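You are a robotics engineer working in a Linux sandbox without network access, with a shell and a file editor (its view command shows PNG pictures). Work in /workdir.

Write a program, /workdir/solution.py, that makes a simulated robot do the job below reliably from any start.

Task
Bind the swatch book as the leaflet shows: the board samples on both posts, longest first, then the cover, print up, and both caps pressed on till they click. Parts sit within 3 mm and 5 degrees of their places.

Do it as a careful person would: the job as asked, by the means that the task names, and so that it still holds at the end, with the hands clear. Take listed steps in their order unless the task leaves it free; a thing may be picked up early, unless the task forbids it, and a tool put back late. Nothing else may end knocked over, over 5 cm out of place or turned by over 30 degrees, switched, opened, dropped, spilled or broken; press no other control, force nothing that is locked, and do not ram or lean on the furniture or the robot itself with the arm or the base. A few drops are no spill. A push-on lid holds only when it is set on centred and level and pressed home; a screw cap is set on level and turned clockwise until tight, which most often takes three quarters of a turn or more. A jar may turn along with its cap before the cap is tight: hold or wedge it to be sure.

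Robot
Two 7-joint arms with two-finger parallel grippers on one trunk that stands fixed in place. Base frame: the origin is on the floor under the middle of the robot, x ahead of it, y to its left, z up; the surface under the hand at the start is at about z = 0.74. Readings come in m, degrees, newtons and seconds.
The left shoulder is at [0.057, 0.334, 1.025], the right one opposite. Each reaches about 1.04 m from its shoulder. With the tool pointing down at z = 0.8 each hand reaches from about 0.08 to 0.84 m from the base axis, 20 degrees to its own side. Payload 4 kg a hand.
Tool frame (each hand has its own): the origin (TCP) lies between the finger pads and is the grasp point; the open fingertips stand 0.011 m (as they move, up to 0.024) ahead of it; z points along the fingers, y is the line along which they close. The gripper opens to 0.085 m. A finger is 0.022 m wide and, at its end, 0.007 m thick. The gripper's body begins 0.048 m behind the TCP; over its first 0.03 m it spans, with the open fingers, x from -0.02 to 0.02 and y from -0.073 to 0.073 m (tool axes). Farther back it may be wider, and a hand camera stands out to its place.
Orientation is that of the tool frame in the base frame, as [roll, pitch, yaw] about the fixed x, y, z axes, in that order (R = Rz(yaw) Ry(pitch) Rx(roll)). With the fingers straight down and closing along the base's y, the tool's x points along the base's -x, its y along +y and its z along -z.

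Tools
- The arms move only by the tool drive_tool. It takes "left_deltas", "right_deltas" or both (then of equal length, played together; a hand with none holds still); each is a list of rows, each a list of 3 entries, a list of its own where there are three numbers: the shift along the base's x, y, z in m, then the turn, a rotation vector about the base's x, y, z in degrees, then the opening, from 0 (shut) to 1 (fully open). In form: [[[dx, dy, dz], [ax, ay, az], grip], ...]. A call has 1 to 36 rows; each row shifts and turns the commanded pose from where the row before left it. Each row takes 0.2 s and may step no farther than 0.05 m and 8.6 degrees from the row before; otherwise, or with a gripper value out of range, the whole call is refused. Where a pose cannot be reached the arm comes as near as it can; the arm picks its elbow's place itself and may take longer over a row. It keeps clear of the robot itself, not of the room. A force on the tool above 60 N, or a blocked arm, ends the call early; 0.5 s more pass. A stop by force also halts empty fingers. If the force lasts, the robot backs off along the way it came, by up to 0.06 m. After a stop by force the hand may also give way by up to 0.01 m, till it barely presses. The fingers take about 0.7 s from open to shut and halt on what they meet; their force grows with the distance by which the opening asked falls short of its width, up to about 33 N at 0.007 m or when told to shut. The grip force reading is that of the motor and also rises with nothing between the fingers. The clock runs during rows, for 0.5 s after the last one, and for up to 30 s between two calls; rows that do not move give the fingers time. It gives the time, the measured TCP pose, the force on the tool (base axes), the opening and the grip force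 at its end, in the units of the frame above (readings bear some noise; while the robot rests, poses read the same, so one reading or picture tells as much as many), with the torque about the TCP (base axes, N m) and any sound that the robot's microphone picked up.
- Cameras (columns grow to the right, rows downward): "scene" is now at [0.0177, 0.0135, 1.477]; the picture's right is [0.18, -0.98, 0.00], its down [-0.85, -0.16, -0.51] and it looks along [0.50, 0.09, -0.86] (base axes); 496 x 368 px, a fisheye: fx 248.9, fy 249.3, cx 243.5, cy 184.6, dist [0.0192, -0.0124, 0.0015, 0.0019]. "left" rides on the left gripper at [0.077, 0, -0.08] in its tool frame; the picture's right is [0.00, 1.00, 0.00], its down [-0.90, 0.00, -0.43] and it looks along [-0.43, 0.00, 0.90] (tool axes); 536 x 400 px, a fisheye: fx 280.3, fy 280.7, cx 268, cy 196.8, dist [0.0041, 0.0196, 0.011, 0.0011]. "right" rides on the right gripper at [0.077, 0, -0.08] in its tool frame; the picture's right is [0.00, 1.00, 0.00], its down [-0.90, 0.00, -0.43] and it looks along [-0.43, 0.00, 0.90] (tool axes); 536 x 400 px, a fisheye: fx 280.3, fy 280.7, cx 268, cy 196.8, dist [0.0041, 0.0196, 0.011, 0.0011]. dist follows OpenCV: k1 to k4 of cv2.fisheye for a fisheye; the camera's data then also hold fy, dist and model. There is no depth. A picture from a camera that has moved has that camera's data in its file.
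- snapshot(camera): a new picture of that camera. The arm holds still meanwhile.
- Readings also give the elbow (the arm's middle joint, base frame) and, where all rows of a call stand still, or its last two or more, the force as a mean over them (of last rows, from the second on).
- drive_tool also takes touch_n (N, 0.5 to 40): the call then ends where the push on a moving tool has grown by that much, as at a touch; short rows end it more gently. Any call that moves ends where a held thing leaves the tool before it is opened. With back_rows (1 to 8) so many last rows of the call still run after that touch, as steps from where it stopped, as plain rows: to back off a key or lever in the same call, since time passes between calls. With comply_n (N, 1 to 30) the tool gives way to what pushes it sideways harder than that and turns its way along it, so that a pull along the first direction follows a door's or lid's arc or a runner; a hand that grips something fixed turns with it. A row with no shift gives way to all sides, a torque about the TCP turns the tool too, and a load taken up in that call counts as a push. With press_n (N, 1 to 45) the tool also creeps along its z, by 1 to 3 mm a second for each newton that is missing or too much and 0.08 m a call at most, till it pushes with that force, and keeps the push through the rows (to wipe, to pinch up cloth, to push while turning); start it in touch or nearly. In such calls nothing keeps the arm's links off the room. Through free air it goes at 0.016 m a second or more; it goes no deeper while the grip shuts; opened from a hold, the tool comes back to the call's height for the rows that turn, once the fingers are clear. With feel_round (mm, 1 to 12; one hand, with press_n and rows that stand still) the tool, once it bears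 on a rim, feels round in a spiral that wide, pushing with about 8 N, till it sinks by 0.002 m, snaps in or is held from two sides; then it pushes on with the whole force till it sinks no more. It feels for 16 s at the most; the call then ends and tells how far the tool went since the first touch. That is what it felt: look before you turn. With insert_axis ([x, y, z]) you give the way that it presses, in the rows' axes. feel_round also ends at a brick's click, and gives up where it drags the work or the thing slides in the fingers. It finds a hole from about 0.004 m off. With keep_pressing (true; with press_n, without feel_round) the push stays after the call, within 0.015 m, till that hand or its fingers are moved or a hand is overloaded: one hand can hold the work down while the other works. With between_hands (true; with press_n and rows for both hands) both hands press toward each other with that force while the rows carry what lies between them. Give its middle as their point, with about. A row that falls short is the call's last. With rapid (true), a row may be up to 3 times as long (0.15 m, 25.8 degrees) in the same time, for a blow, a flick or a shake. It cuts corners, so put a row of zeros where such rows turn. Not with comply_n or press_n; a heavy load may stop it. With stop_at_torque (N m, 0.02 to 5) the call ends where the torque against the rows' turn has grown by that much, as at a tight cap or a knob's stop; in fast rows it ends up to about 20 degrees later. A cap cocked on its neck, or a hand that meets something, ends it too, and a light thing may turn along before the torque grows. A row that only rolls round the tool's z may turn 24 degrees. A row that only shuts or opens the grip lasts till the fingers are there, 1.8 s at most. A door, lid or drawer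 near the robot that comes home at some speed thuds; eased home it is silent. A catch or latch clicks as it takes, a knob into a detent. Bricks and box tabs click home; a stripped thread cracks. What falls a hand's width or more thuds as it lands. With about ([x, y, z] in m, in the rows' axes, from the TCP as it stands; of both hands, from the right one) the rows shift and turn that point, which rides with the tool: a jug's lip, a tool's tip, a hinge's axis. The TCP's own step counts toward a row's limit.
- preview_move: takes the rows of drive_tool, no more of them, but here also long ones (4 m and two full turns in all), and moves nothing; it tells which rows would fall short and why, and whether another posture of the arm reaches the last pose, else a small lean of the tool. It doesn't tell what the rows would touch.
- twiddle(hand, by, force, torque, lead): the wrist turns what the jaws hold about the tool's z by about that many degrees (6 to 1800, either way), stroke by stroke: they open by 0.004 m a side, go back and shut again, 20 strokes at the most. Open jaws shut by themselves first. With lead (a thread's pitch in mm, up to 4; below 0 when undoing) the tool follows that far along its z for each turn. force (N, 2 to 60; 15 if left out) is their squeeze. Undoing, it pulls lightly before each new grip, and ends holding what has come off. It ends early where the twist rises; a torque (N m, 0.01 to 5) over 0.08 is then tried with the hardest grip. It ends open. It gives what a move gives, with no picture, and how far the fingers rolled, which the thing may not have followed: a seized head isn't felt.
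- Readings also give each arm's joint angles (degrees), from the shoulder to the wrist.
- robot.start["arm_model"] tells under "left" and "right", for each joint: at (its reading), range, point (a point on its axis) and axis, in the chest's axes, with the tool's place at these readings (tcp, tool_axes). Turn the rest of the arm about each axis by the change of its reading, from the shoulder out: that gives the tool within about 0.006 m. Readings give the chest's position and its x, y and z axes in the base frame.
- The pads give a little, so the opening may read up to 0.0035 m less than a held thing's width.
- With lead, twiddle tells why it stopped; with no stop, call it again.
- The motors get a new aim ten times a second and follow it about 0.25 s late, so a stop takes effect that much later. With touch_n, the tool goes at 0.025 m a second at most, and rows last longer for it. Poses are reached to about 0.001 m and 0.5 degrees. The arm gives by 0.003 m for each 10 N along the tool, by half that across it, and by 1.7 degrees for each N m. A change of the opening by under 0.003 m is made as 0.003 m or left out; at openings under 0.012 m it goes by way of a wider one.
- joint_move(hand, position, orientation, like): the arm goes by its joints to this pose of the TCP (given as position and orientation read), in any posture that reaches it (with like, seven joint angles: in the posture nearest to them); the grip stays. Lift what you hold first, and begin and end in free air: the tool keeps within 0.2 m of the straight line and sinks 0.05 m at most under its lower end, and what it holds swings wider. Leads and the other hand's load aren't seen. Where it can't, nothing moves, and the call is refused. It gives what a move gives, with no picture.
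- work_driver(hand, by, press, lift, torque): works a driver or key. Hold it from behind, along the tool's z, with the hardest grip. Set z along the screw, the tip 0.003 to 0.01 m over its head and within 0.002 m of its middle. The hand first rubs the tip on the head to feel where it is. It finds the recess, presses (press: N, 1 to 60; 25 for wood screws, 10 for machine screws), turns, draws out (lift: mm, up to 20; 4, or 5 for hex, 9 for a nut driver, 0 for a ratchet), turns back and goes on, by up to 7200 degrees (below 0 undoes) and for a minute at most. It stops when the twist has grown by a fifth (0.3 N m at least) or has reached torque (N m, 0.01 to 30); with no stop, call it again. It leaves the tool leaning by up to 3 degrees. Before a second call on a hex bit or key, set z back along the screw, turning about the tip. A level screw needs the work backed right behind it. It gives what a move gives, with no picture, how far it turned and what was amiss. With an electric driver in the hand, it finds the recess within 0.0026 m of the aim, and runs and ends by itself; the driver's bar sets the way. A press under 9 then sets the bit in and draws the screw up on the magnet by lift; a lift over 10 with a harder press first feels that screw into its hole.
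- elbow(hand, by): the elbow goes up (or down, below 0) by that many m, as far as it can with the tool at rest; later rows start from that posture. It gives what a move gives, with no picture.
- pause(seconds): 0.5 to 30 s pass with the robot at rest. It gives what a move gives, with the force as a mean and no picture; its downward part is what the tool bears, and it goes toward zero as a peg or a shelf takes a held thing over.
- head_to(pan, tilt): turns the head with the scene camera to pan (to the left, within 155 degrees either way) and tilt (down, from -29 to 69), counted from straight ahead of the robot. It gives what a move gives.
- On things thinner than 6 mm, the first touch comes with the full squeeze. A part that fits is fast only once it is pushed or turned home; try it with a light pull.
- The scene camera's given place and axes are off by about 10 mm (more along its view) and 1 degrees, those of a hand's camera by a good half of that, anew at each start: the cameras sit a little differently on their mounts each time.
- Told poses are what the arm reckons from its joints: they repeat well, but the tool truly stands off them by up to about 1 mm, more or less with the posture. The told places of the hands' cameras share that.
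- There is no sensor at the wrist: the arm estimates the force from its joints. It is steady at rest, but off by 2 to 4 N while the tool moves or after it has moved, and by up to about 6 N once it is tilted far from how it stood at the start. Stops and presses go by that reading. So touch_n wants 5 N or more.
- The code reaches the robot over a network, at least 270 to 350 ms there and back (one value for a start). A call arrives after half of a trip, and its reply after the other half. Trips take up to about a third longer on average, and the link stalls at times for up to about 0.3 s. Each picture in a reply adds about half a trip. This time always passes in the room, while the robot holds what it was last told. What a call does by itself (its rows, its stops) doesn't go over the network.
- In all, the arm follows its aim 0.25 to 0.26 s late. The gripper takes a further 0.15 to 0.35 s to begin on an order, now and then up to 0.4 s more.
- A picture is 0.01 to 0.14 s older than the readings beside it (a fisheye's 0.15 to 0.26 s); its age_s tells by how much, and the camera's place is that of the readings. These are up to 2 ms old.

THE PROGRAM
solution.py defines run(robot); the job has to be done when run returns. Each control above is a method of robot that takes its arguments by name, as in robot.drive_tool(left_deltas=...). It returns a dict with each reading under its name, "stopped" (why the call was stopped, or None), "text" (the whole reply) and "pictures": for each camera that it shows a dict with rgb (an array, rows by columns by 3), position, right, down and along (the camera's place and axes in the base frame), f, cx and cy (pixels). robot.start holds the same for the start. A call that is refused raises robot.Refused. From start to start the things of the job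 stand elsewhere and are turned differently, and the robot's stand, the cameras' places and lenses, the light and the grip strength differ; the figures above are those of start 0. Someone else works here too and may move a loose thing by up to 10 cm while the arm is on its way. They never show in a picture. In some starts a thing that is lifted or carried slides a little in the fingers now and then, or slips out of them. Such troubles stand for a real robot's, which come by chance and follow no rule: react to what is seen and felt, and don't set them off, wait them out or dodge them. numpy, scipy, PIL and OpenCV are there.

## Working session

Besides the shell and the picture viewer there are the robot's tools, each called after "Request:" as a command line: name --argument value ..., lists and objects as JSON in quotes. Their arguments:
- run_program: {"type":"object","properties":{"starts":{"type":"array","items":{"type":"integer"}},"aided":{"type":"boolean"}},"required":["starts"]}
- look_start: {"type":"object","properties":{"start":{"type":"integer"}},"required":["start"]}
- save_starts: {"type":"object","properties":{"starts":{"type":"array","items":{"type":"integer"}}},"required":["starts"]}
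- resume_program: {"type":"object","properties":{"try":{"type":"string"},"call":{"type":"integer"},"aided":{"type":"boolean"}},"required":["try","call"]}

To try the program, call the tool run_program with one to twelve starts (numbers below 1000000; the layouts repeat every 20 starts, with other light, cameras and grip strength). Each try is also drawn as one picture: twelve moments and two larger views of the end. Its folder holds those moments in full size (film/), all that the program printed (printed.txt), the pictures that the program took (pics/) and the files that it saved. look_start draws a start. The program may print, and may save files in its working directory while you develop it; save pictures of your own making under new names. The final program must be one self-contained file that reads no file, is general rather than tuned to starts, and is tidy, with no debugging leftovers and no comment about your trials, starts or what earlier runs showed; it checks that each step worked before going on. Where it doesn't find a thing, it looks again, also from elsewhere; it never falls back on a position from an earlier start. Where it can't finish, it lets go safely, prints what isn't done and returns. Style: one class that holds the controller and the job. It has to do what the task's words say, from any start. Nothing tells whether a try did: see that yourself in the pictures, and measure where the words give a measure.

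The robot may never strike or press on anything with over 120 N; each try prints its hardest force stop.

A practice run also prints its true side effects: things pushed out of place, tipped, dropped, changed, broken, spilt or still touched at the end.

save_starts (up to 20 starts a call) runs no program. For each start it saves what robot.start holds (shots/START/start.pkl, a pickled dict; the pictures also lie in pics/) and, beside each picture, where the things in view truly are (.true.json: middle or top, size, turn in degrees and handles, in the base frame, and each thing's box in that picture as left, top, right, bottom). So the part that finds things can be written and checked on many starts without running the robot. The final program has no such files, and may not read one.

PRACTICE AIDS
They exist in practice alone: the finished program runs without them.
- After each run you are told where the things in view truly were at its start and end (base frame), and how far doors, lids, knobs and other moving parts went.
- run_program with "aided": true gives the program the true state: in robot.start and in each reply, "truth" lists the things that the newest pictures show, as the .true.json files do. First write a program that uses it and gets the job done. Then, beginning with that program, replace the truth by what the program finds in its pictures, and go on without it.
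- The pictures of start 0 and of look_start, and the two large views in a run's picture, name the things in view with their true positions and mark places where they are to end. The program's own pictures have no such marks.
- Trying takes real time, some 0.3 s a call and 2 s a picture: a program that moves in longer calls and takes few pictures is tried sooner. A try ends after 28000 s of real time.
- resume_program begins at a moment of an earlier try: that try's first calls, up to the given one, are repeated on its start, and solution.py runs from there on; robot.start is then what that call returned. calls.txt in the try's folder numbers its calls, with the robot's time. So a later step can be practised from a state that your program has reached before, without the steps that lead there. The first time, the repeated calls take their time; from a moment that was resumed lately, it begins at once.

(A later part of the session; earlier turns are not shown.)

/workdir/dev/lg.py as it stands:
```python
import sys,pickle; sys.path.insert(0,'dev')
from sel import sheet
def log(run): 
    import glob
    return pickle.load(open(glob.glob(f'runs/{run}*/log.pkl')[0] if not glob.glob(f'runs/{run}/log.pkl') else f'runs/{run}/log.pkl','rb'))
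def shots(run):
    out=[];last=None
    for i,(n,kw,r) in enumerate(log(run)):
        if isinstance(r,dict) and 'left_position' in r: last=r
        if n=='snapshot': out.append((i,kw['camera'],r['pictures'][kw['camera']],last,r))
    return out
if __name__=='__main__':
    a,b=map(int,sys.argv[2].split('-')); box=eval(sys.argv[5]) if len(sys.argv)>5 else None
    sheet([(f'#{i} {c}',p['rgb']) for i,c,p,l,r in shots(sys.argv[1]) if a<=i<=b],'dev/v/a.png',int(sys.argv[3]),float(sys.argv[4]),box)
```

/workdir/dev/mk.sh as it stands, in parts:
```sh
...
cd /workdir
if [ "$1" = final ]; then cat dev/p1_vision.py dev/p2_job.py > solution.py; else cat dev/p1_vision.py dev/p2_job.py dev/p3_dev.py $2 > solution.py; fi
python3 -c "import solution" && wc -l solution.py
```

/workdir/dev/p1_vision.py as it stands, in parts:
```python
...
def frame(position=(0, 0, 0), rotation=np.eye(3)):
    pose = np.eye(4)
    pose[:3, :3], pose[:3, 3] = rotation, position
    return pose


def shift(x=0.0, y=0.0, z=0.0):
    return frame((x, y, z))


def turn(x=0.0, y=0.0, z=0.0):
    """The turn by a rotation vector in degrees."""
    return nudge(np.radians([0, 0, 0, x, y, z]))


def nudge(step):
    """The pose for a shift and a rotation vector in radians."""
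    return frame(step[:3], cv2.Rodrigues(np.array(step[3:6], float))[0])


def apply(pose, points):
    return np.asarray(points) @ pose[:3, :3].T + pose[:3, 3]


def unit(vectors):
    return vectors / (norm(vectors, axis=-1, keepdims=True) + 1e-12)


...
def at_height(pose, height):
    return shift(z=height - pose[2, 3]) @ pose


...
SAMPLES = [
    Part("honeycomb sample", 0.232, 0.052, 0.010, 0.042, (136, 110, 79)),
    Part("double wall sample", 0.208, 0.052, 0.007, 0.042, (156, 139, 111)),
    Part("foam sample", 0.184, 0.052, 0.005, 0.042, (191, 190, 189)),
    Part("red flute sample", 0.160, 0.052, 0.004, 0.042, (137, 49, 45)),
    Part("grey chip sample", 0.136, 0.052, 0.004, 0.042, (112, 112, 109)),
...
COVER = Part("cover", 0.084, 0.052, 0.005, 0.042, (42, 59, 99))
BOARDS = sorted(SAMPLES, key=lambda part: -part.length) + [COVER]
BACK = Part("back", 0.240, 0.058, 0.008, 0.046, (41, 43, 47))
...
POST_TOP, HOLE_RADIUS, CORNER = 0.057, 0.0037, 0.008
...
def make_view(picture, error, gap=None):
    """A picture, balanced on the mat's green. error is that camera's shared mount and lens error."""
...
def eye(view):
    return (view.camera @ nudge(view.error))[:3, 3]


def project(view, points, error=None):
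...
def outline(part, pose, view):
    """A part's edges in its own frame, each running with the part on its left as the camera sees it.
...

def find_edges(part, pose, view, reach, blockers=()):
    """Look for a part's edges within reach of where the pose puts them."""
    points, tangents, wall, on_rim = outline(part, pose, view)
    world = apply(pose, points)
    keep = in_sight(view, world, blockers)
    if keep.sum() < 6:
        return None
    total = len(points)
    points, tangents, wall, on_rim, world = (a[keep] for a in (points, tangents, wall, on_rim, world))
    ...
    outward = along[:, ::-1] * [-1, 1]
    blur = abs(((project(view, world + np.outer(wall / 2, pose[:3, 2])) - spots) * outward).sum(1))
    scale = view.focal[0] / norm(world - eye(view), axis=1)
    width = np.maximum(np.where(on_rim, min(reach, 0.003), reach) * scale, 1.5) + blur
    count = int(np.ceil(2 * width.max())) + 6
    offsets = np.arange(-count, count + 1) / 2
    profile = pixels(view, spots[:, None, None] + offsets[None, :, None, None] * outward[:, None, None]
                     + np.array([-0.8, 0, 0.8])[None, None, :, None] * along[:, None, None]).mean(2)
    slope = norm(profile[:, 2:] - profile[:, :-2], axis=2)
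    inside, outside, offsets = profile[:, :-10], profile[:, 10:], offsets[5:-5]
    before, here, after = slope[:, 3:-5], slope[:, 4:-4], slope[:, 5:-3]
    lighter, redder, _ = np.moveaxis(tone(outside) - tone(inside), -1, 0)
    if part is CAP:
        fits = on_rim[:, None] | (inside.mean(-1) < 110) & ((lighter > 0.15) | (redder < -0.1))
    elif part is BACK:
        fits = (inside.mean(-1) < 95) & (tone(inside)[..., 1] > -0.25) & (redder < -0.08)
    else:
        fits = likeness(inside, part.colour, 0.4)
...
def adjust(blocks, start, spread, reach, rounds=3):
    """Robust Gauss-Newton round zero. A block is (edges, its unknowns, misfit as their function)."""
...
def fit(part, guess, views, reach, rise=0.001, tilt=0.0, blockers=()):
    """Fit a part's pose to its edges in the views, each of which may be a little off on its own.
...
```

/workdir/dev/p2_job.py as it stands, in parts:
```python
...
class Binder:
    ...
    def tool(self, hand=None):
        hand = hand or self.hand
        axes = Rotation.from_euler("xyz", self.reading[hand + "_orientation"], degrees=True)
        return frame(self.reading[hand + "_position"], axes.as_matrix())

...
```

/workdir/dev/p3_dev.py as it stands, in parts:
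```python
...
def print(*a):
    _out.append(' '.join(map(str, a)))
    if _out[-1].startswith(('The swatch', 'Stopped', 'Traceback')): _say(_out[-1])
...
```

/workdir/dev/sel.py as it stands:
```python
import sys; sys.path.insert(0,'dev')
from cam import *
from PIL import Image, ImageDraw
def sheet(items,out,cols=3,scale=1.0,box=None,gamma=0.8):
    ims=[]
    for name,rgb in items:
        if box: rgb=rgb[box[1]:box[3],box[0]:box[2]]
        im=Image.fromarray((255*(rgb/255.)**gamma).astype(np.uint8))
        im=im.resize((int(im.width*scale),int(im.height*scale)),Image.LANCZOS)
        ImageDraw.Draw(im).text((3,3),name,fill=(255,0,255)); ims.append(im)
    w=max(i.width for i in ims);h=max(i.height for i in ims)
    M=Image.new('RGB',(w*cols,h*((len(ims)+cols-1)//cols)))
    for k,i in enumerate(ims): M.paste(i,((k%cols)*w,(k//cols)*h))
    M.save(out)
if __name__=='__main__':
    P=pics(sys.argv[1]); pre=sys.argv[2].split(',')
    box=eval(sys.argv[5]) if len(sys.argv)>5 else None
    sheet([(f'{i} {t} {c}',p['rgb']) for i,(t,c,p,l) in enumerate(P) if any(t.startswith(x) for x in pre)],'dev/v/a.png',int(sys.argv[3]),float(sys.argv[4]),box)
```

```bash
cd /workdir; grep -A48 '^> bind (gold' runs/009_start25/debug.txt | cut -c1-200; echo ......; grep -A60 '^> bind (cover' runs/009_start29/debug.txt | grep -v snapshot | cut -c1-200
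```

```text
> bind (gold foil sample)
  #209 t379.3 l [ 400.   421.  1020.7] [179.8   0.1  90. ] F[-0.4 -0.8  0.8] gap 62.1 J[9, 8, 28, 104, -4, 69, -70]  
  #210 t381.8 r [ 500.6 -323.6  839.1] [180.    0.   86.9] F[ 0.9 -0.5 -1. ] gap 62.1 J[2, 33, 1, 105, -1, 43, 87]  
  #211 snapshot {'camera': 'right'} 
< find (gold foil sample, view) = [497.9, -335.8, 755.2] h-93.0 l0.4 e1.00 r1.00 s1.00 m0.15 
< on_posts ([497.9, -335.8, 755.2] h-93.0 l0.4) = False 
  #212 t383.7 r [ 498.1 -336.   840.6] [180.   -0.6  86.9] F[-0.8 -0.6  0.6] gap 62.1 J[-1, 32, 1, 105, -1, 43, 89]  
  #213 t387.4 r [ 497.9 -336.1  773.1] [-179.9   -0.2   87.3] F[ 0.1  0.3 -0.8] gap 62.1 J[-1, 40, 0, 108, -1, 33, 89] {'touch_n': 6} 
  #214 snapshot {'camera': 'right'} 
  #215 t389.6 r [ 497.8 -335.7  773.1] [180.   -0.2  87.3] F[ 0.1 -0.3 -0.4] gap 52.0 J[-1, 40, 0, 108, -1, 32, 89]  
  #216 t391.3 r [ 498.1 -335.9  840. ] [180.   -0.2  87.3] F[-0.6 -0.9 -0.8] gap 52.0 J[0, 32, 2, 105, -2, 43, 90]  
< pick_board (gold foil sample) = True 
  #217 t394.4 r [480.8 -53.8 839.6] [-179.9   -0.1   90.1] F[-0.8 -0.3  0. ] gap 52.0 J[34, 39, 1, 92, -1, 50, 58]  
  #218 snapshot {'camera': 'right'} 
< measure_hold (view) = True [3.0, 0.5, -17.8] h0.1 l0.6
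< find (back, view) = [545.9, -24.3, 779.9] h-90.0 l0.9 e1.00 r0.70 s0.62 m0.24 
  #219 t397.1 r [545.7 -21.5 833.7] [179.6  -0.2  89.6] F[-0.5 -1.  -0.8] gap 52.0 J[33, 47, 1, 76, -1, 57, 58]  
  #220 snapshot {'camera': 'right'} 
< measure_hold (view) = True [3.0, 0.5, -17.8] h0.1 l0.4
< confirm_book (view) = True [545.9, -23.4, 747.8] h-89.6 l0.0
  #221 t399.0 r [544.8 -20.6 824.8] [-179.7   -0.4   90.4] F[-1.2 -1.1  1.6] gap 52.0 J[32, 48, 0, 75, -1, 57, 59]  
  #222 t400.3 r [545.5 -20.9 824.2] [-179.7   -0.3   90.4] F[-0.4 -1.4  0.6] gap 52.0 J[32, 48, 1, 75, -1, 57, 59]  
< line_up ([0.0, 0.0, 59.0] h0.0 l0.0) = True [545.9, -23.4, 747.8] h-89.6 l0.0
  #223 t401.8 r [545.8 -20.7 821.8] [-179.7   -0.3   90.4] F[-1.1 -1.1  0.8] gap 52.0 J[32, 48, 0, 75, -1, 57, 59] {'touch_n': 6} ["stopped in row 3 (right hand): the force on the tool changed by as m
  #224 snapshot {'camera': 'right'} 
< measure_hold (view) = True [2.9, 0.5, -17.7] h0.1 l0.5
< on_posts ([546.2, -23.6, 804.1] h-89.5 l0.4) = False 
  #225 t403.7 r [545.2 -20.8 839.9] [-179.8   -0.4   90.4] F[ 0.5  0.5 -1.6] gap 52.0 J[32, 47, 0, 74, -1, 59, 59]  
  #226 t405.4 r [481.1 -53.6 839.9] [179.8   0.1  90.4] F[ 0.3 -0.9 -1.7] gap 52.0 J[33, 39, 0, 92, 0, 50, 57]  
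  #227 snapshot {'camera': 'right'} 
< measure_hold (view) = True [3.0, 0.5, -17.8] h0.1 l0.5
< find (back, view) = [546.0, -23.8, 779.7] h-90.1 l0.8 e1.00 r0.72 s0.62 m0.25 
  #228 t408.1 r [546.2 -21.5 833.4] [179.8  -0.4  89.9] F[0.  0.8 0.9] gap 52.0 J[32, 47, 0, 75, 0, 57, 58]  
  #229 snapshot {'camera': 'right'} 
< measure_hold (view) = True [3.0, 0.5, -17.8] h0.1 l0.4
< confirm_book (view) = True [546.5, -23.5, 747.8] h-89.7 l0.0
  #230 t410.0 r [545.3 -20.4 824.6] [179.8  -0.4  89.9] F[-1.  -0.5 -0.6] gap 52.0 J[32, 48, 0, 76, 0, 56, 58]  
  #231 t411.3 r [546.4 -20.2 824.5] [-179.7   -0.4   90.4] F[-0.5 -0.2  0.1] gap 52.0 J[32, 48, -1, 75, 0, 57, 58]  
< line_up ([0.0, 0.0, 59.0] h0.0 l0.0) = True [546.5, -23.5, 747.8] h-89.7 l0.0
  #232 t412.9 r [546.4 -20.4 822.2] [-179.7   -0.4   90.4] F[-0.6  0.  -0.9] gap 52.0 J[32, 48, -1, 75, 0, 57, 58] {'touch_n': 6} ["stopped in row 3 (right hand): the force on the tool changed by as m
  #233 snapshot {'camera': 'right'} 
< measure_hold (view) = True [2.9, 0.5, -17.7] h0.1 l0.4
< on_posts ([546.8, -23.2, 804.5] h-89.5 l0.3) = False 
  #234 t414.7 r [546.4 -20.6 839.2] [-179.7   -0.4   90.4] F[ 0.1  0.5 -1.2] gap 52.0 J[32, 47, -1, 74, 0, 59, 58]  
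  #235 t416.4 r [481.1 -53.7 840.2] [179.9  -0.3  90.4] F[ 0.2 -0.2 -1. ] gap 52.0 J[32, 39, -2, 92, 1, 49, 57]  
  #236 snapshot {'camera': 'right'} 
< measure_hold (view) = True [3.0, 0.5, -17.7] h0.1 l0.5
< find (back, view) = [546.2, -23.9, 779.6] h-89.9 l0.7 e1.00 r0.72 s0.62 m0.24 
  #237 t419.3 r [546.3 -21.5 833.5] [179.5  -0.4  89.9] F[ 0.8 -1.4 -0.5] gap 52.0 J[32, 47, -1, 76, 1, 57, 57]  
......
> bind (cover)
  #159 t303.2 r [386.8  25.8 840.2] [-179.9   -0.1  -89.9] F[1.  0.6 2.1] gap 62.1 J[76, 44, 48, 97, -37, 57, -105]  
< find (cover, view) = [387.0, 30.0, 753.6] h-89.8 l0.7 e1.00 r0.93 s1.00 m0.23 
  #161 t309.4 r [386.9  30.3 839.9] [179.5   0.3  90.3] F[1.4 1.6 1.3] gap 62.1 J[48, 37, -1, 95, 1, 48, 41]  
< find (cover, view) = [387.7, 28.5, 753.3] h-90.0 l0.5 e0.99 r0.93 s1.00 m0.24 
< on_posts ([387.7, 28.5, 753.3] h-90.0 l0.5) = False 
  #163 t311.2 r [387.   27.8 839.5] [179.6  -0.5  89.7] F[ 0.2 -0.7  0.6] gap 62.1 J[47, 37, -1, 96, 1, 47, 42]  
  #164 t314.9 r [387.5  27.8 772.2] [179.7  -0.4  90.3] F[2.  1.  1.5] gap 62.1 J[46, 44, -1, 99, 2, 37, 42] {'touch_n': 6} 
  #166 t316.9 r [387.5  27.9 772.7] [179.7  -0.4  90.3] F[1.7 1.  1.5] gap 51.8 J[46, 44, -1, 99, 2, 37, 42]  
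  #167 t318.6 r [387.6  27.9 840.1] [179.6  -0.4  90.2] F[0.3 1.  0.7] gap 51.8 J[47, 37, -1, 96, 0, 47, 42]  
< pick_board (cover) = True 
  #168 t320.6 r [483.4  42.5 838.8] [-179.8    0.1   90.3] F[0.3 0.2 1.4] gap 51.8 J[41, 46, -1, 77, 1, 57, 48]  
< measure_hold (view) = True [-0.5, 0.5, -19.7] h0.1 l0.7
< find (back, view) = [547.6, 73.5, 783.1] h-90.6 l1.0 e0.97 r0.72 s0.71 m0.35 
  #170 t323.2 r [546.7  72.9 836. ] [179.7  -0.4  89.3] F[ 0.  -0.2 -0.6] gap 51.8 J[39, 54, -1, 59, 1, 66, 49]  
< measure_hold (view) = True [-0.8, 0.5, -19.5] h0.1 l0.3
< confirm_book (view) = True [548.9, 72.8, 747.7] h-90.1 l0.0
  #172 t325.1 r [548.2  72.2 825.6] [179.7  -0.4  89.3] F[ 0.8 -0.2  1.7] gap 51.8 J[39, 55, -1, 60, 1, 65, 50]  
  #173 t326.3 r [548.2  72.3 827. ] [179.7  -0.4  89.8] F[1.2 0.4 0.9] gap 51.8 J[39, 55, -1, 60, 1, 65, 50]  
  #174 t327.6 r [548.3  71.1 825.6] [-179.8   -0.4   90.3] F[0.3 2.4 0.5] gap 51.8 J[38, 55, -2, 59, 1, 66, 51]  
< line_up ([0.0, 0.0, 59.0] h0.0 l0.0) = True [548.9, 72.8, 747.7] h-90.1 l0.0
  #175 t329.1 r [548.5  71.5 812. ] [-179.8   -0.4   90.3] F[ 0.5 -0.1 -0.2] gap 51.8 J[38, 56, -2, 60, 1, 64, 51] {'touch_n': 6} 
< measure_hold (view) = True [-0.4, 0.5, -19.6] h0.2 l0.3
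< on_posts ([549.0, 72.1, 792.4] h-89.5 l0.5) = True 
  #177 t331.1 r [548.6  71.6 812.5] [-179.8   -0.4   90.3] F[ 0.4 -0.1 -0.1] gap 62.1 J[38, 56, -2, 60, 1, 64, 51]  
  #178 t332.6 r [548.4  71.1 839.8] [-179.8   -0.4   90.3] F[-0.7 -0.5  0.6] gap 62.1 J[38, 54, -2, 58, 1, 67, 50]  
  #179 t333.9 r [549.1  73.  838.6] [-179.8    0.1   89.8] F[0.8 0.1 1.4] gap 62.1 J[39, 55, -1, 57, 1, 68, 50]  
< find (cover, view) = [549.5, 72.3, 786.6] h-89.7 l0.4 e0.99 r0.68 s1.00 m0.31 
< on_posts ([549.5, 72.3, 786.6] h-89.7 l0.4) = True 
> tamp (cover)
  #181 t336.4 r [549.2  73.  838.9] [-179.9    0.1   89.8] F[0.7 0.1 1.4] gap 0.0 J[39, 55, -1, 57, 1, 68, 50]  
  #182 t337.7 r [548.4  72.7 839.9] [179.7   0.1  89.8] F[-0.3  1.4 -0.3] gap 0.0 J[39, 54, -1, 58, 1, 67, 50]  
  #183 t339.5 r [548.7  73.1 819.1] [-179.8    0.1   89.8] F[1.8 0.  1.8] gap 0.0 J[39, 56, -1, 58, 1, 66, 50] {'touch_n': 6} 
  #184 t340.8 r [548.8  72.8 840.3] [-179.9    0.1   89.8] F[ 1.8 -0.2 -0.1] gap 0.0 J[39, 55, -2, 58, 1, 68, 50]  
< tamp (cover) = None 
  #185 t342.0 r [550.3  72.2 839.8] [-179.9    0.1   90.2] F[ 0.5 -1.3  1.6] gap 62.1 J[39, 55, 0, 57, 0, 68, 51]  
< find (cover, view) = [549.3, 73.0, 786.4] h-89.6 l0.1 e0.97 r0.65 s1.00 m0.33 
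< on_posts ([549.3, 73.0, 786.4] h-89.6 l0.1) = True 
> tamp (cover)
  #187 t344.5 r [550.1  72.7 839.8] [-179.9    0.1   90.2] F[0.6 0.2 1. ] gap 0.0 J[39, 55, 0, 57, 0, 68, 51]  
  #188 t345.7 r [548.7  72.5 839.3] [-179.9    0.1   90.2] F[ 0.9 -0.4  0.8] gap 0.0 J[39, 55, 0, 58, 0, 68, 51]  
  #189 t347.4 r [548.9  73.1 818.9] [179.7  -0.2  89.8] F[-0.3  1.7  3.6] gap 0.0 J[39, 56, 0, 60, 0, 64, 50] {'touch_n': 6} 
  #190 t348.6 r [548.5  72.5 840.2] [179.7  -0.2  89.8] F[-1.4  0.1 -0.5] gap 0.0 J[39, 54, 0, 59, 0, 67, 50]  
< tamp (cover) = None 
  #191 t349.9 r [550.1  73.7 839.9] [-179.9   -0.3   90.4] F[-0.8  0.8  0.3] gap 62.7 J[39, 55, -1, 58, 0, 68, 51]  
< find (cover, view) = [549.7, 72.4, 786.4] h-89.7 l0.1 e0.98 r0.62 s1.00 m0.32 
< on_posts ([549.7, 72.4, 786.4] h-89.7 l0.1) = True 
> tamp (cover)
  #193 t352.3 r [549.7  73.4 839.6] [-179.9   -0.3   90.4] F[ 0.   0.6 -0.2] gap 0.0 J[39, 55, -1, 58, 0, 68, 51]  
  #194 t353.7 r [548.6  72.5 839.8] [-180.     0.2   89.9] F[-0.4  0.2 -0.5] gap 0.0 J[39, 55, 0, 58, 1, 68, 50]  
  #195 t355.7 r [549.6  72.7 818.9] [-179.9    0.3   89.9] F[ 1.1 -0.7  0.5] gap 0.0 J[39, 56, 0, 58, 1, 66, 50] {'touch_n': 6} 
  #196 t357.0 r [549.2  73.3 840.6] [-180.     0.2   89.9] F[0.2 0.4 0.2] gap 0.0 J[39, 55, -1, 57, 1, 68, 50]  
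```

```bash
cd /workdir; grep -H '^< calibrate n' runs/00[89]*/debug.txt | cut -c6-; python3 dev/lg.py 009_start25 218-224 3 1.25 '(68,0,468,400)'; python3 - <<'E'
import sys; sys.path.insert(0,'dev')
import lg
L=lg.log('009_start25')
for i in (211,218,220,224):
    print(i,[(t['name'][:9],t['centre'],t['yaw']) for t in L[i][2]['truth'] if any(k in t['name'] for k in('gold','back','grey'))])
E
grep -E '^(> bind|< on_posts|< line_up|< measure_hold|> put|> tamp)' runs/009_start25/debug.txt | head -70 | cut -c1-120
```

```text
008_start1/debug.txt:< calibrate n19 t[-7.5  2.1  3.5] r[0.58, -0.41, -0.25] f-0.46% c[ 0.6 -0.8] ok0.987
008_start1/debug.txt:< calibrate n21 t[ -2.4  -4.9 -12.1] r[0.74, -0.18, -0.18] f-0.66% c[ 0.  -2.5] ok0.985
008_start11/debug.txt:< calibrate n18 t[-1.5 -4.5 10.8] r[-0.14, 0.12, -0.2] f-0.43% c[-0.5 -1.2] ok0.990
008_start11/debug.txt:< calibrate n13 t[ 1.5 -0.8 12.5] r[-0.45, -0.01, 0.26] f-0.70% c[-0.7 -1.1] ok0.973
008_start6/debug.txt:< calibrate n17 t[ 1.8 -1.3  9.6] r[0.14, 0.14, 0.18] f-0.24% c[ 0.1 -0.5] ok0.999
008_start6/debug.txt:< calibrate n21 t[ 2.6 -0.7 -0.8] r[0.63, -0.22, -0.16] f-0.56% c[ 0.4 -2. ] ok0.992
009_start22/debug.txt:< calibrate n18 t[ 3.4  6.8 -1. ] r[0.43, -0.36, 0.11] f-0.48% c[ 0.1 -0.5] ok0.984
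009_start22/debug.txt:< calibrate n21 t[-0.4  3.5 -8.1] r[0.05, -0.17, 0.19] f-0.58% c[-0.3 -1.6] ok0.977
009_start23/debug.txt:< calibrate n18 t[ 8.3 -3.2 -9.5] r[-0.4, -0.48, 0.14] f-0.57% c[-0.1 -0.9] ok0.984
009_start23/debug.txt:< calibrate n19 t[3.1 3.2 9.9] r[0.19, 0.14, 0.23] f-1.14% c[-1.1 -1.3] ok0.939
009_start24/debug.txt:< calibrate n17 t[ 3.3 -0.4  7.9] r[-0.11, 0.01, 0.87] f-0.62% c[ 0.3 -1.3] ok0.927
009_start24/debug.txt:< calibrate n19 t[ 4.9 -3.9 10.9] r[-0.07, 0.13, -0.51] f-0.99% c[-1.1 -1.3] ok0.954
009_start25/debug.txt:< calibrate n17 t[-0.5  9.4 10.5] r[0.81, -0.49, -0.16] f-0.47% c[-0.6 -1.8] ok0.987
009_start25/debug.txt:< calibrate n20 t[ 3.4 -2.5 -2.3] r[0.2, -0.16, -0.15] f-0.79% c[-0.4 -2.4] ok0.988
009_start27/debug.txt:< calibrate n18 t[ 5.4 -6.6 -2.9] r[-0.07, -0.48, -0.33] f-0.57% c[-0.2 -1.2] ok0.967
009_start27/debug.txt:< calibrate n17 t[-0.5 -3.   6.7] r[1.0, -0.18, -0.49] f-0.78% c[ 0.2 -3.8] ok0.913
009_start28/debug.txt:< calibrate n19 t[ 3.8 -4.3  1.9] r[0.03, -0.31, -0.33] f-0.71% c[-0.  -1.1] ok0.964
009_start28/debug.txt:< calibrate n20 t[0.9 2.3 4.2] r[0.01, 0.05, -0.27] f-0.72% c[-0.5 -1.7] ok0.981
009_start29/debug.txt:< calibrate n19 t[-0.8 -1.1  5.9] r[0.9, -0.12, -0.52] f-0.91% c[ 0.4 -1.2] ok0.958
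009_start29/debug.txt:< calibrate n21 t[-0.6  3.4  1.9] r[0.53, -0.02, -0.01] f-0.70% c[-0.2 -1.5] ok0.981
009_start30/debug.txt:< calibrate n16 t[3.9 4.5 2. ] r[0.21, -0.29, 0.12] f-1.26% c[-0.5 -2.1] ok0.987
009_start30/debug.txt:< calibrate n20 t[-4.  -2.  -2.1] r[0.29, -0.11, 0.09] f-0.96% c[-0.3 -2.9] ok0.956
211 [('grey chip', [0.546, -0.05, 0.784], -90.0), ('gold foil', [0.497, -0.35, 0.758], -93.0), ('swatch bo', [0.547, -0.097, 0.777], -90.0)]
218 [('grey chip', [0.546, -0.05, 0.784], -90.0), ('gold foil', [0.481, -0.068, 0.825], -90.0), ('swatch bo', [0.547, -0.097, 0.777], -90.0)]
220 [('grey chip', [0.546, -0.05, 0.784], -90.0), ('gold foil', [0.545, -0.036, 0.819], -90.0), ('swatch bo', [0.547, -0.097, 0.777], -90.0)]
224 [('grey chip', [0.546, -0.05, 0.784], -90.0), ('gold foil', [0.546, -0.035, 0.807], -90.0), ('swatch bo', [0.547, -0.097, 0.777], -90.0)]
> bind (honeycomb sample)
< on_posts ([394.5, 223.3, 755.1] h-88.1 l0.2) = False 
< measure_hold (view) = True [-0.5, 0.3, -19.9] h-0.1 l0.2
< measure_hold (view) = True [-0.6, 0.2, -19.9] h-0.2 l0.8
< line_up ([0.0, 0.0, 59.0] h0.0 l0.0) = True [547.5, -26.8, 747.8] h-89.8 l0.0
< measure_hold (view) = True [-0.7, 0.3, -19.9] h-0.1 l0.2
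< on_posts ([546.9, -26.8, 758.2] h-89.4 l0.9) = True 
< on_posts ([546.8, -27.4, 755.4] h-89.4 l0.3) = True 
> bind (double wall sample)
< on_posts ([599.1, 211.4, 755.4] h-92.1 l0.2) = False 
< measure_hold (view) = True [-0.4, 0.3, -20.7] h0.2 l0.4
< measure_hold (view) = True [-0.6, 0.3, -20.5] h0.2 l0.4
< line_up ([0.0, 0.0, 59.0] h0.0 l0.0) = True [546.6, -27.1, 747.8] h-89.9 l0.0
< measure_hold (view) = True [-0.6, 0.3, -20.4] h0.2 l0.3
< on_posts ([546.7, -27.6, 767.8] h-89.9 l0.7) = True 
< on_posts ([546.3, -27.8, 765.3] h-89.7 l0.4) = True 
> bind (foam sample)
< on_posts ([396.4, -296.4, 755.1] h-88.9 l1.0) = False 
< measure_hold (view) = True [6.5, 0.5, -18.2] h-0.4 l1.1
< measure_hold (view) = True [6.4, 0.5, -18.1] h-0.4 l1.0
< line_up ([0.0, 0.0, 59.0] h0.0 l0.0) = True [546.4, -26.8, 747.8] h-89.9 l0.0
< measure_hold (view) = True [6.4, 0.5, -18.1] h-0.4 l1.3
< on_posts ([546.7, -26.3, 804.5] h-89.9 l0.0) = False 
< measure_hold (view) = True [6.5, 0.5, -18.3] h-0.4 l1.3
< measure_hold (view) = True [6.3, 0.5, -18.1] h-0.3 l1.3
< line_up ([0.0, 0.0, 59.0] h0.0 l0.0) = True [546.2, -26.6, 747.8] h-90.1 l0.0
< measure_hold (view) = True [6.4, 0.5, -18.0] h-0.3 l1.3
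< on_posts ([546.3, -26.8, 804.6] h-90.0 l0.2) = False 
< measure_hold (view) = True [6.4, 0.5, -18.1] h-0.3 l1.3
< measure_hold (view) = True [6.3, 0.5, -18.0] h-0.3 l1.3
< line_up ([0.0, 0.0, 59.0] h0.0 l0.0) = True [546.2, -26.8, 747.8] h-90.0 l0.0
< measure_hold (view) = True [6.3, 0.5, -18.0] h-0.3 l1.1
< on_posts ([546.1, -27.0, 804.3] h-89.8 l0.1) = False 
> put_back ()
< on_posts ([396.4, -300.4, 755.3] h-89.3 l0.1) = False 
< measure_hold (view) = True [3.3, 0.5, -18.8] h-0.2 l0.5
< measure_hold (view) = True [3.2, 0.5, -18.7] h-0.2 l0.5
< line_up ([0.0, 0.0, 59.0] h0.0 l0.0) = True [546.9, -26.8, 747.8] h-89.8 l0.0
< measure_hold (view) = True [3.2, 0.5, -18.6] h-0.2 l0.6
< on_posts ([547.2, -26.5, 804.4] h-89.7 l0.2) = False 
< measure_hold (view) = True [3.3, 0.5, -18.8] h-0.2 l0.5
< measure_hold (view) = True [3.2, 0.5, -18.7] h-0.2 l0.6
< line_up ([0.0, 0.0, 59.0] h0.0 l0.0) = True [546.3, -26.7, 747.8] h-90.0 l0.0
< measure_hold (view) = True [3.2, 0.5, -18.6] h-0.2 l0.6
< on_posts ([547.0, -26.8, 776.3] h-90.3 l0.2) = True 
< on_posts ([546.3, -23.6, 772.0] h-90.3 l0.2) = True 
> tamp (foam sample)
< on_posts ([546.1, -23.9, 771.9] h-90.3 l0.2) = True 
> bind (red flute sample)
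< on_posts ([598.0, -311.9, 755.4] h-91.0 l0.2) = False 
< measure_hold (view) = True [3.2, 0.5, -19.4] h0.5 l0.5
< measure_hold (view) = True [2.9, 0.5, -19.0] h0.5 l0.6
< line_up ([0.0, 0.0, 59.0] h0.0 l0.0) = True [547.0, -24.8, 747.8] h-89.7 l0.0
< measure_hold (view) = True [3.0, 0.5, -19.0] h0.5 l0.4
< on_posts ([547.8, -25.2, 804.3] h-89.7 l0.3) = False 
< measure_hold (view) = True [3.2, 0.5, -19.4] h0.5 l0.5
< measure_hold (view) = True [3.2, 0.5, -19.3] h0.5 l0.5
< measure_hold (view) = True [2.9, 0.5, -19.0] h0.5 l0.6
< line_up ([0.0, 0.0, 59.0] h0.0 l0.0) = True [546.4, -24.8, 747.8] h-89.8 l0.0
< measure_hold (view) = True [3.0, 0.5, -19.0] h0.4 l0.5
< on_posts ([546.6, -24.8, 804.3] h-89.7 l0.3) = False 
< measure_hold (view) = True [3.1, 0.5, -19.3] h0.4 l0.6
< measure_hold (view) = True [2.9, 0.5, -19.0] h0.4 l0.6
< line_up ([0.0, 0.0, 59.0] h0.0 l0.0) = True [546.7, -24.8, 747.8] h-89.7 l0.0
< measure_hold (view) = True [3.0, 0.5, -18.9] h0.4 l0.5
< on_posts ([546.2, -24.9, 781.2] h-89.7 l0.2) = True 
< on_posts ([546.0, -22.3, 777.1] h-89.8 l0.3) = True 
> bind (grey chip sample)
< on_posts ([495.6, 175.2, 754.7] h-87.1 l0.3) = False 
< measure_hold (view) = True [-0.7, 0.4, -20.2] h-0.4 l1.6
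```

View /workdir/dev/v/a.png

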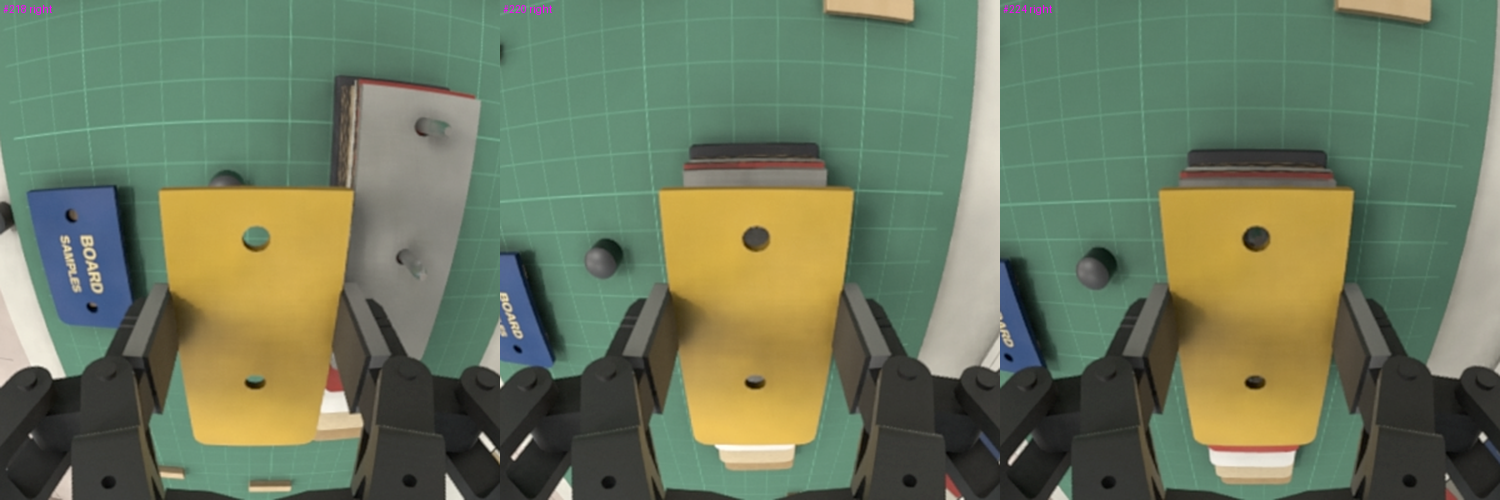

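```bash
cd /workdir; cat > dev/ba.py <<'E'
import sys,time,glob,pickle; sys.path.insert(0,'dev')
import numpy as np, lg, p1_vision as S
from p1_vision import *
from scipy.optimize import least_squares
np.set_printoptions(precision=2,suppress=True,linewidth=200)
KEY={'honeycomb':0,'double':1,'foam':2,'red':3,'grey':4,'gold':5}
def part_of(t):
    n=t['name']
    if n=='swatch book cover': return COVER
    if n=='swatch book back': return BACK
    return SAMPLES[KEY[n.split()[0]]] if n.split()[0] in KEY else None
def tpose(part,t):
    h=POST_TOP if part is BACK else part.thickness
    return frame(t['centre'])@turn(z=t['yaw'])@shift(part.lead-part.length/2,0,-h/2)
def gather(run):
    """edges of loose boards (at their start places) in every hand view"""
    err,mat=pickle.load(open(f'runs/{run}/cal.pkl','rb')); out={'left':[],'right':[]}; first={}
    for i,cam,p,last,r in lg.shots(run):
        for t in r['truth']:
            part=part_of(t)
            if part: first.setdefault(part,t)
        if cam=='scene': continue
        v=make_view(p,err[cam],last[cam+'_finger_gap'])
        for t in r['truth']:
            part=part_of(t)
            if part in BOARDS and t['centre']==first[part]['centre']:
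                P=at_height(tpose(part,t),0.756)
                if unit(eye(v)-P[:3,3])[2]<0.5: continue
                f=fit(part,P,[v],0.005,rise=0.003)
                if f.edges>0.85 and f.seen>0.4:
                    e=f.traces[0]; e.view=SimpleNamespace(**{k:x for k,x in vars(v).items() if k!='rgb'}); e.view.i=i
                    e.out=None
                    pts,tan,wall,rimm=outline(part,f.pose,v)
                    idx=[np.argmin(norm(pts[:,:2]-q[:2],axis=1)) for q in e.points]
                    e.out=np.cross(tan[idx],[0,0,1]); 
                    out[cam].append((part.name,P,e))
    return out,err
if __name__=='__main__':
    for run in sys.argv[1:]:
        pickle.dump(gather(run),open(f'runs/{run}/edges.pkl','wb'))
E
time python3 dev/ba.py $(ls runs | grep -E '^00[89]')
cat > dev/ba2.py <<'E'
from ba import *
def solve(D,e0,free,verbose=False):
    # 0-8 camera, 9 k1, 10 edge bias px, 11 edge bias mm, 12 hole bias mm, 13 aspect, 14 z
    spread=[0.01]*3+[0.02]*3+[0.02,3,3,0.05,1,0.001,0.001,0.01,0.001]
    spread=[s if k in free else 0 for k,s in enumerate(spread)]
    slots={};blocks=[]
    def slot(key,w):
        if key not in slots: slots[key]=len(spread)+np.arange(len(w)); spread.extend(w)
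        return slots[key]
    for name,P,e in D:
        e.found=e.found&(e.blur<0.05)
        u=np.r_[:15,slot(name,[0.001,0.001,0,0,0,0.005]),slot(e.view.i,[0.0004]*3+[0.001]*3)]
        def fn(x,e=e,P=P):
            v=SimpleNamespace(**vars(e.view)); v.dist=v.dist+[x[9],0,0,0]; v.focal=v.focal*[1,1+x[13]]
            slack=v.tool@nudge(x[21:])@inv(v.tool)
            pts=e.points+e.out*np.where(e.on_rim,x[12],x[11])[:,None]
            return ((project(v,apply(slack@shift(z=x[14])@P@nudge(x[15:21]),pts),x[:9])-e.spots)*e.outward).sum(1)+x[10]
        blocks.append((e,u,fn))
    x=np.zeros(len(spread))
    for reach in (0.03,0.003,0.0006): x=adjust(blocks,x,np.array(spread),reach,2)
    res=np.concatenate([fn(x[u])[e.found] for e,u,fn in blocks])
    sl=np.array([x[v] for k,v in slots.items() if not isinstance(k,str)])
    return x,np.median(abs(res)),sl,blocks
def show(x): return f't{x[:3]*1e3} r{np.degrees(x[3:6])} f{x[6]*100:.2f} c{x[7:9]}'
if __name__=='__main__':
  for run in sys.argv[2:]:
    D,err=pickle.load(open(f'runs/{run}/edges.pkl','rb'))
    for h in ('right','left'):
        x,m,sl,_=solve(D[h],err[h],eval(sys.argv[1]))
        print(run[4:],h[0],len(D[h]),show(x),f'k{x[9]:.3f} bpx{x[10]:.2f} bmm{x[11]*1e3:.2f} hole{x[12]*1e3:.2f} asp{x[13]*100:.2f} z{x[14]*1e3:.1f} res{m:.3f} slack{sl[:,:3].std()*1e3:.2f} {np.degrees(sl[:,3:].std()):.3f}')
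E
time python3 dev/ba2.py 'range(14)' $(ls runs | grep -E '^00[89]')
```

```text
start1 r 40 t[-8.07  2.26  2.04] r[ 0.49 -0.55 -0.37] f-0.19 c[-0.58 -0.5 ] k-0.001 bpx0.39 bmm-0.20 hole-0.20 asp-0.07 z0.0 res0.105 slack0.16 0.014
start1 l 47 t[ -2.43  -4.09 -14.35] r[ 0.43 -0.33 -0.3 ] f-0.14 c[-0.52 -0.45] k-0.002 bpx0.37 bmm-0.14 hole-0.01 asp-0.04 z0.0 res0.104 slack0.15 0.020
start11 r 33 t[-1.74 -3.82  9.01] r[-0.21  0.08 -0.28] f-0.21 c[-0.87 -0.75] k-0.000 bpx0.47 bmm-0.18 hole-0.14 asp-0.10 z0.0 res0.097 slack0.17 0.021
start11 l 43 t[ 2.72 -0.77 11.12] r[-0.51 -0.32  0.52] f-0.05 c[-0.57 -0.64] k-0.002 bpx0.31 bmm-0.14 hole-0.15 asp-0.04 z0.0 res0.096 slack0.14 0.022
start6 r 33 t[ 0.93 -0.98  8.64] r[0.18 0.11 0.05] f-0.07 c[-0.79 -0.61] k-0.001 bpx0.31 bmm-0.13 hole-0.17 asp-0.06 z0.0 res0.092 slack0.16 0.015
start6 l 43 t[ 2.46 -0.16 -2.1 ] r[ 0.38 -0.36 -0.21] f-0.13 c[-0.24 -0.49] k-0.002 bpx0.30 bmm-0.17 hole-0.14 asp-0.04 z0.0 res0.095 slack0.13 0.018
start22 r 39 t[ 2.82  7.19 -3.  ] r[ 0.43 -0.51  0.02] f-0.28 c[-1.02 -0.76] k-0.001 bpx0.43 bmm-0.22 hole-0.20 asp-0.10 z0.0 res0.110 slack0.18 0.017
start22 l 38 t[-0.4   3.68 -9.32] r[-0.15 -0.19  0.19] f-0.19 c[-0.25 -0.6 ] k-0.001 bpx0.23 bmm-0.15 hole-0.17 asp-0.05 z0.0 res0.087 slack0.12 0.016
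start23 r 40 t[  7.69  -2.61 -11.39] r[-0.46 -0.61  0.03] f-0.18 c[-1.03 -0.44] k-0.000 bpx0.28 bmm-0.15 hole-0.19 asp-0.12 z0.0 res0.105 slack0.19 0.024
start23 l 37 t[3.39 3.82 7.3 ] r[0.09 0.12 0.31] f-0.29 c[-0.61 -0.5 ] k-0.002 bpx0.46 bmm-0.19 hole-0.02 asp-0.06 z0.0 res0.111 slack0.15 0.024
start24 r 37 t[2.36 0.   5.37] r[-0.11 -0.08  0.67] f-0.21 c[-1.08 -1.28] k-0.003 bpx0.62 bmm-0.25 hole-0.13 asp-0.08 z0.0 res0.105 slack0.16 0.014
start24 l 37 t[ 5.   -3.65  8.72] r[-0.27  0.11 -0.54] f-0.13 c[-0.87 -0.3 ] k-0.002 bpx0.37 bmm-0.16 hole-0.03 asp-0.05 z0.0 res0.095 slack0.14 0.020
start25 r 90 t[-0.7   9.63  8.74] r[ 0.81 -0.73 -0.13] f-0.01 c[-1.83 -2.07] k-0.004 bpx0.40 bmm-0.22 hole-0.08 asp-0.04 z0.0 res0.099 slack0.16 0.017
start25 l 37 t[ 3.35 -1.38 -4.43] r[-0.07 -0.2  -0.23] f-0.28 c[-0.61 -0.46] k-0.002 bpx0.40 bmm-0.20 hole-0.06 asp-0.07 z0.0 res0.096 slack0.13 0.017
start27 r 39 t[ 4.77 -6.17 -5.36] r[-0.17 -0.66 -0.46] f-0.18 c[-1.65 -0.85] k-0.002 bpx0.50 bmm-0.22 hole-0.11 asp-0.10 z0.0 res0.107 slack0.17 0.013
start27 l 38 t[-0.19 -1.25  4.31] r[ 0.64 -0.42 -0.43] f-0.16 c[-0.68 -0.9 ] k-0.001 bpx0.42 bmm-0.11 hole0.18 asp-0.05 z0.0 res0.172 slack0.17 0.016
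start28 r 44 t[ 3.12 -4.09 -0.97] r[-0.09 -0.35 -0.49] f-0.14 c[-0.88 -0.75] k-0.002 bpx0.54 bmm-0.28 hole-0.20 asp-0.11 z0.0 res0.137 slack0.17 0.017
start28 l 37 t[0.85 3.22 2.72] r[-0.13 -0.03 -0.27] f-0.40 c[-0.67 -0.49] k-0.001 bpx0.39 bmm-0.19 hole-0.13 asp-0.09 z0.0 res0.102 slack0.15 0.026
start29 r 40 t[-1.1  -0.84  2.52] r[ 0.74 -0.38 -0.44] f-0.33 c[-1.02 -0.61] k-0.001 bpx0.58 bmm-0.23 hole-0.15 asp-0.08 z0.0 res0.116 slack0.21 0.018
start29 l 38 t[-0.65  3.86  0.48] r[ 0.39 -0.07  0.03] f-0.23 c[-0.38 -0.72] k-0.001 bpx0.28 bmm-0.15 hole-0.16 asp-0.04 z0.0 res0.088 slack0.12 0.011
start30 r 36 t[ 2.53  5.14 -1.82] r[ 0.04 -0.1  -0.08] f-0.19 c[-1.02 -1.01] k-0.001 bpx0.45 bmm-0.23 hole-0.19 asp-0.12 z0.0 res0.100 slack0.15 0.012
start30 l 40 t[-3.97 -0.99 -5.08] r[-0.   -0.17  0.11] f-0.18 c[-0.42 -0.89] k-0.003 bpx0.45 bmm-0.18 hole0.02 asp-0.03 z0.0 res0.113 slack0.13 0.014
real	0m25.963s
user	0m25.718s
sys	0m0.362s

real	0m10.229s
user	0m10.399s
sys	0m0.032s
```

```bash
cd /workdir; cat > dev/ba3.py <<'E'
from ba import *
import re
# per-board edge bias under different gammas
src=open('dev/p1_vision.py').read()
def variant(g):
    ns={}
    exec(src.replace("    slope = norm(profile[:, 2:] - profile[:, :-2], axis=2)\n",f"    lin = 100 * (np.maximum(profile,0)/100)**{g}/{g}\n    slope = norm(lin[:, 2:] - lin[:, :-2], axis=2)\n"),ns)
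    return ns
def solve(D,free):
    spread=[0.01]*3+[0.02]*3+[0.02,3,3,0.05]
    spread=[s if k in free else 0 for k,s in enumerate(spread)]
    slots={};blocks=[]
    def slot(key,w):
        if key not in slots: slots[key]=len(spread)+np.arange(len(w)); spread.extend(w)
        return slots[key]
    for name,P,e in D:
        e.found=e.found&(e.blur<0.05)&~e.on_rim
        u=np.r_[:10,slot(name,[0.001,0.001,0,0,0,0.005,1,0.001]),slot(e.view.i,[0.0004]*3+[0.001]*3)]
        def fn(x,e=e,P=P):
            v=SimpleNamespace(**vars(e.view)); v.dist=v.dist+[x[9],0,0,0]
            slack=v.tool@nudge(x[18:])@inv(v.tool)
            return ((project(v,apply(slack@P@nudge(x[10:16]),e.points+e.out*x[17]),x[:9])-e.spots)*e.outward).sum(1)+x[16]
        blocks.append((e,u,fn))
    x=np.zeros(len(spread))
    for reach in (0.03,0.003,0.0006): x=adjust(blocks,x,np.array(spread),reach,2)
    res=np.concatenate([fn(x[u])[e.found] for e,u,fn in blocks])
    return x,np.median(abs(res)),{b.name:x[slots[b.name][6:]] for b in BOARDS if b.name in slots}
import ba
for g in (1,1.6,2.2):
    ns=variant(g); S.find_edges.__code__=ns['find_edges'].__code__
    print('gamma',g); A={}
    for run in sys.argv[1:]:
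        D,err=gather(run)
        for h in ('right','left'):
            x,m,b=solve(D[h],range(9))
            print(' ',run[4:],h[0],f't{x[:3]*1e3} r{np.degrees(x[3:6])} f{x[6]*100:.2f} c{x[7:9]} res{m:.3f}')
            for k,v in b.items(): A.setdefault(k,[]).append(v*[1,1e3])
    for k,v in A.items(): print('   ',k,np.median(v,0),np.std(v,0))
E
time python3 dev/ba3.py 008_start1 009_start25 009_start27 009_start29
```

```text
gamma 1
  start1 r t[-8.21  2.43  1.43] r[ 0.43 -0.39 -0.34] f-0.02 c[-0.    0.03] res0.089
  start1 l t[ -2.67  -4.05 -15.24] r[ 0.42 -0.14 -0.25] f0.06 c[ 0.03 -0.33] res0.079
  start25 r t[-0.87 10.    7.82] r[ 0.61 -0.49 -0.13] f0.05 c[-0.94 -0.7 ] res0.066
  start25 l t[ 3.24 -1.08 -5.84] r[-0.1  -0.09 -0.21] f0.15 c[-0.27 -0.03] res0.073
  start27 r t[ 4.56 -5.84 -6.5 ] r[-0.28 -0.45 -0.46] f0.14 c[-0.83  0.07] res0.079
  start27 l t[-0.22 -1.26  3.25] r[ 0.54 -0.33 -0.41] f0.15 c[-0.36 -0.29] res0.145
  start29 r t[-1.2  -0.56  1.81] r[ 0.71 -0.16 -0.42] f-0.05 c[-0.07 -0.15] res0.086
  start29 l t[-0.66  4.21 -0.36] r[ 0.35 -0.03  0.05] f0.02 c[-0.23 -0.19] res0.077
    foam sample [0.2  0.07] [0.09 0.07]
    red flute sample [0.27 0.01] [0.08 0.06]
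    gold foil sample [0.21 0.05] [0.06 0.03]
    cover [-0.07  0.09] [0.14 0.27]
    honeycomb sample [-0.09  0.24] [0.07 0.03]
    double wall sample [0.1  0.15] [0.13 0.09]
    grey chip sample [0.07 0.16] [0.05 0.04]
gamma 1.6
  start1 r t[-8.19  2.36  1.59] r[ 0.43 -0.4  -0.35] f-0.05 c[-0.02 -0.01] res0.085
  start1 l t[ -2.61  -4.05 -15.07] r[ 0.41 -0.16 -0.26] f0.06 c[-0.01 -0.25] res0.077
  start25 r t[-0.86  9.98  7.97] r[ 0.63 -0.5  -0.12] f0.03 c[-0.98 -0.78] res0.063
  start25 l t[ 3.3  -1.14 -5.72] r[-0.1  -0.11 -0.22] f0.15 c[-0.3  -0.08] res0.072
  start27 r t[ 4.59 -5.78 -6.47] r[-0.28 -0.48 -0.46] f0.17 c[-0.96  0.15] res0.076
  start27 l t[-0.14 -1.2   3.28] r[ 0.53 -0.36 -0.41] f0.20 c[-0.42 -0.16] res0.135
  start29 r t[-1.18 -0.57  1.83] r[ 0.69 -0.18 -0.41] f-0.00 c[-0.14 -0.02] res0.082
  start29 l t[-0.64  4.25 -0.29] r[ 0.33 -0.07  0.04] f0.04 c[-0.41 -0.03] res0.075
    foam sample [-0.    0.01] [0.09 0.07]
    red flute sample [ 0.08 -0.07] [0.08 0.05]
    gold foil sample [0.01 0.01] [0.04 0.03]
    cover [ 0.02 -0.  ] [0.13 0.22]
    honeycomb sample [-0.17  0.14] [0.04 0.03]
    double wall sample [-0.1  0.1] [0.13 0.08]
    grey chip sample [-0.08  0.08] [0.04 0.04]
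gamma 2.2
  start1 r t[-8.18  2.32  1.69] r[ 0.43 -0.4  -0.35] f-0.07 c[-0.02 -0.05] res0.090
  start1 l t[ -2.56  -4.03 -14.94] r[ 0.39 -0.19 -0.25] f0.06 c[-0.1  -0.12] res0.078
  start25 r t[-0.85  9.97  8.09] r[ 0.64 -0.53 -0.12] f0.01 c[-1.12 -0.82] res0.066
  start25 l t[ 3.32 -1.12 -5.58] r[-0.1  -0.14 -0.22] f0.13 c[-0.42 -0.04] res0.073
  start27 r t[ 4.62 -5.8  -6.44] r[-0.29 -0.49 -0.46] f0.19 c[-0.97  0.2 ] res0.078
  start27 l t[-0.1  -1.12  3.47] r[ 0.48 -0.38 -0.4 ] f0.17 c[-0.48  0.13] res0.131
  start29 r t[-1.14 -0.65  1.7 ] r[ 0.68 -0.22 -0.4 ] f0.05 c[-0.22  0.  ] res0.084
  start29 l t[-0.62  4.24 -0.18] r[ 0.32 -0.11  0.03] f0.03 c[-0.57  0.02] res0.075
    foam sample [-0.17 -0.01] [0.1  0.08]
    red flute sample [-0.09 -0.12] [0.08 0.05]
    gold foil sample [-0.17 -0.01] [0.06 0.04]
    cover [ 0.11 -0.07] [0.12 0.19]
    honeycomb sample [-0.26  0.06] [0.02 0.03]
    double wall sample [-0.25  0.08] [0.12 0.08]
    grey chip sample [-0.2   0.03] [0.05 0.04]
real	0m41.470s
user	0m41.490s
sys	0m0.176s
```

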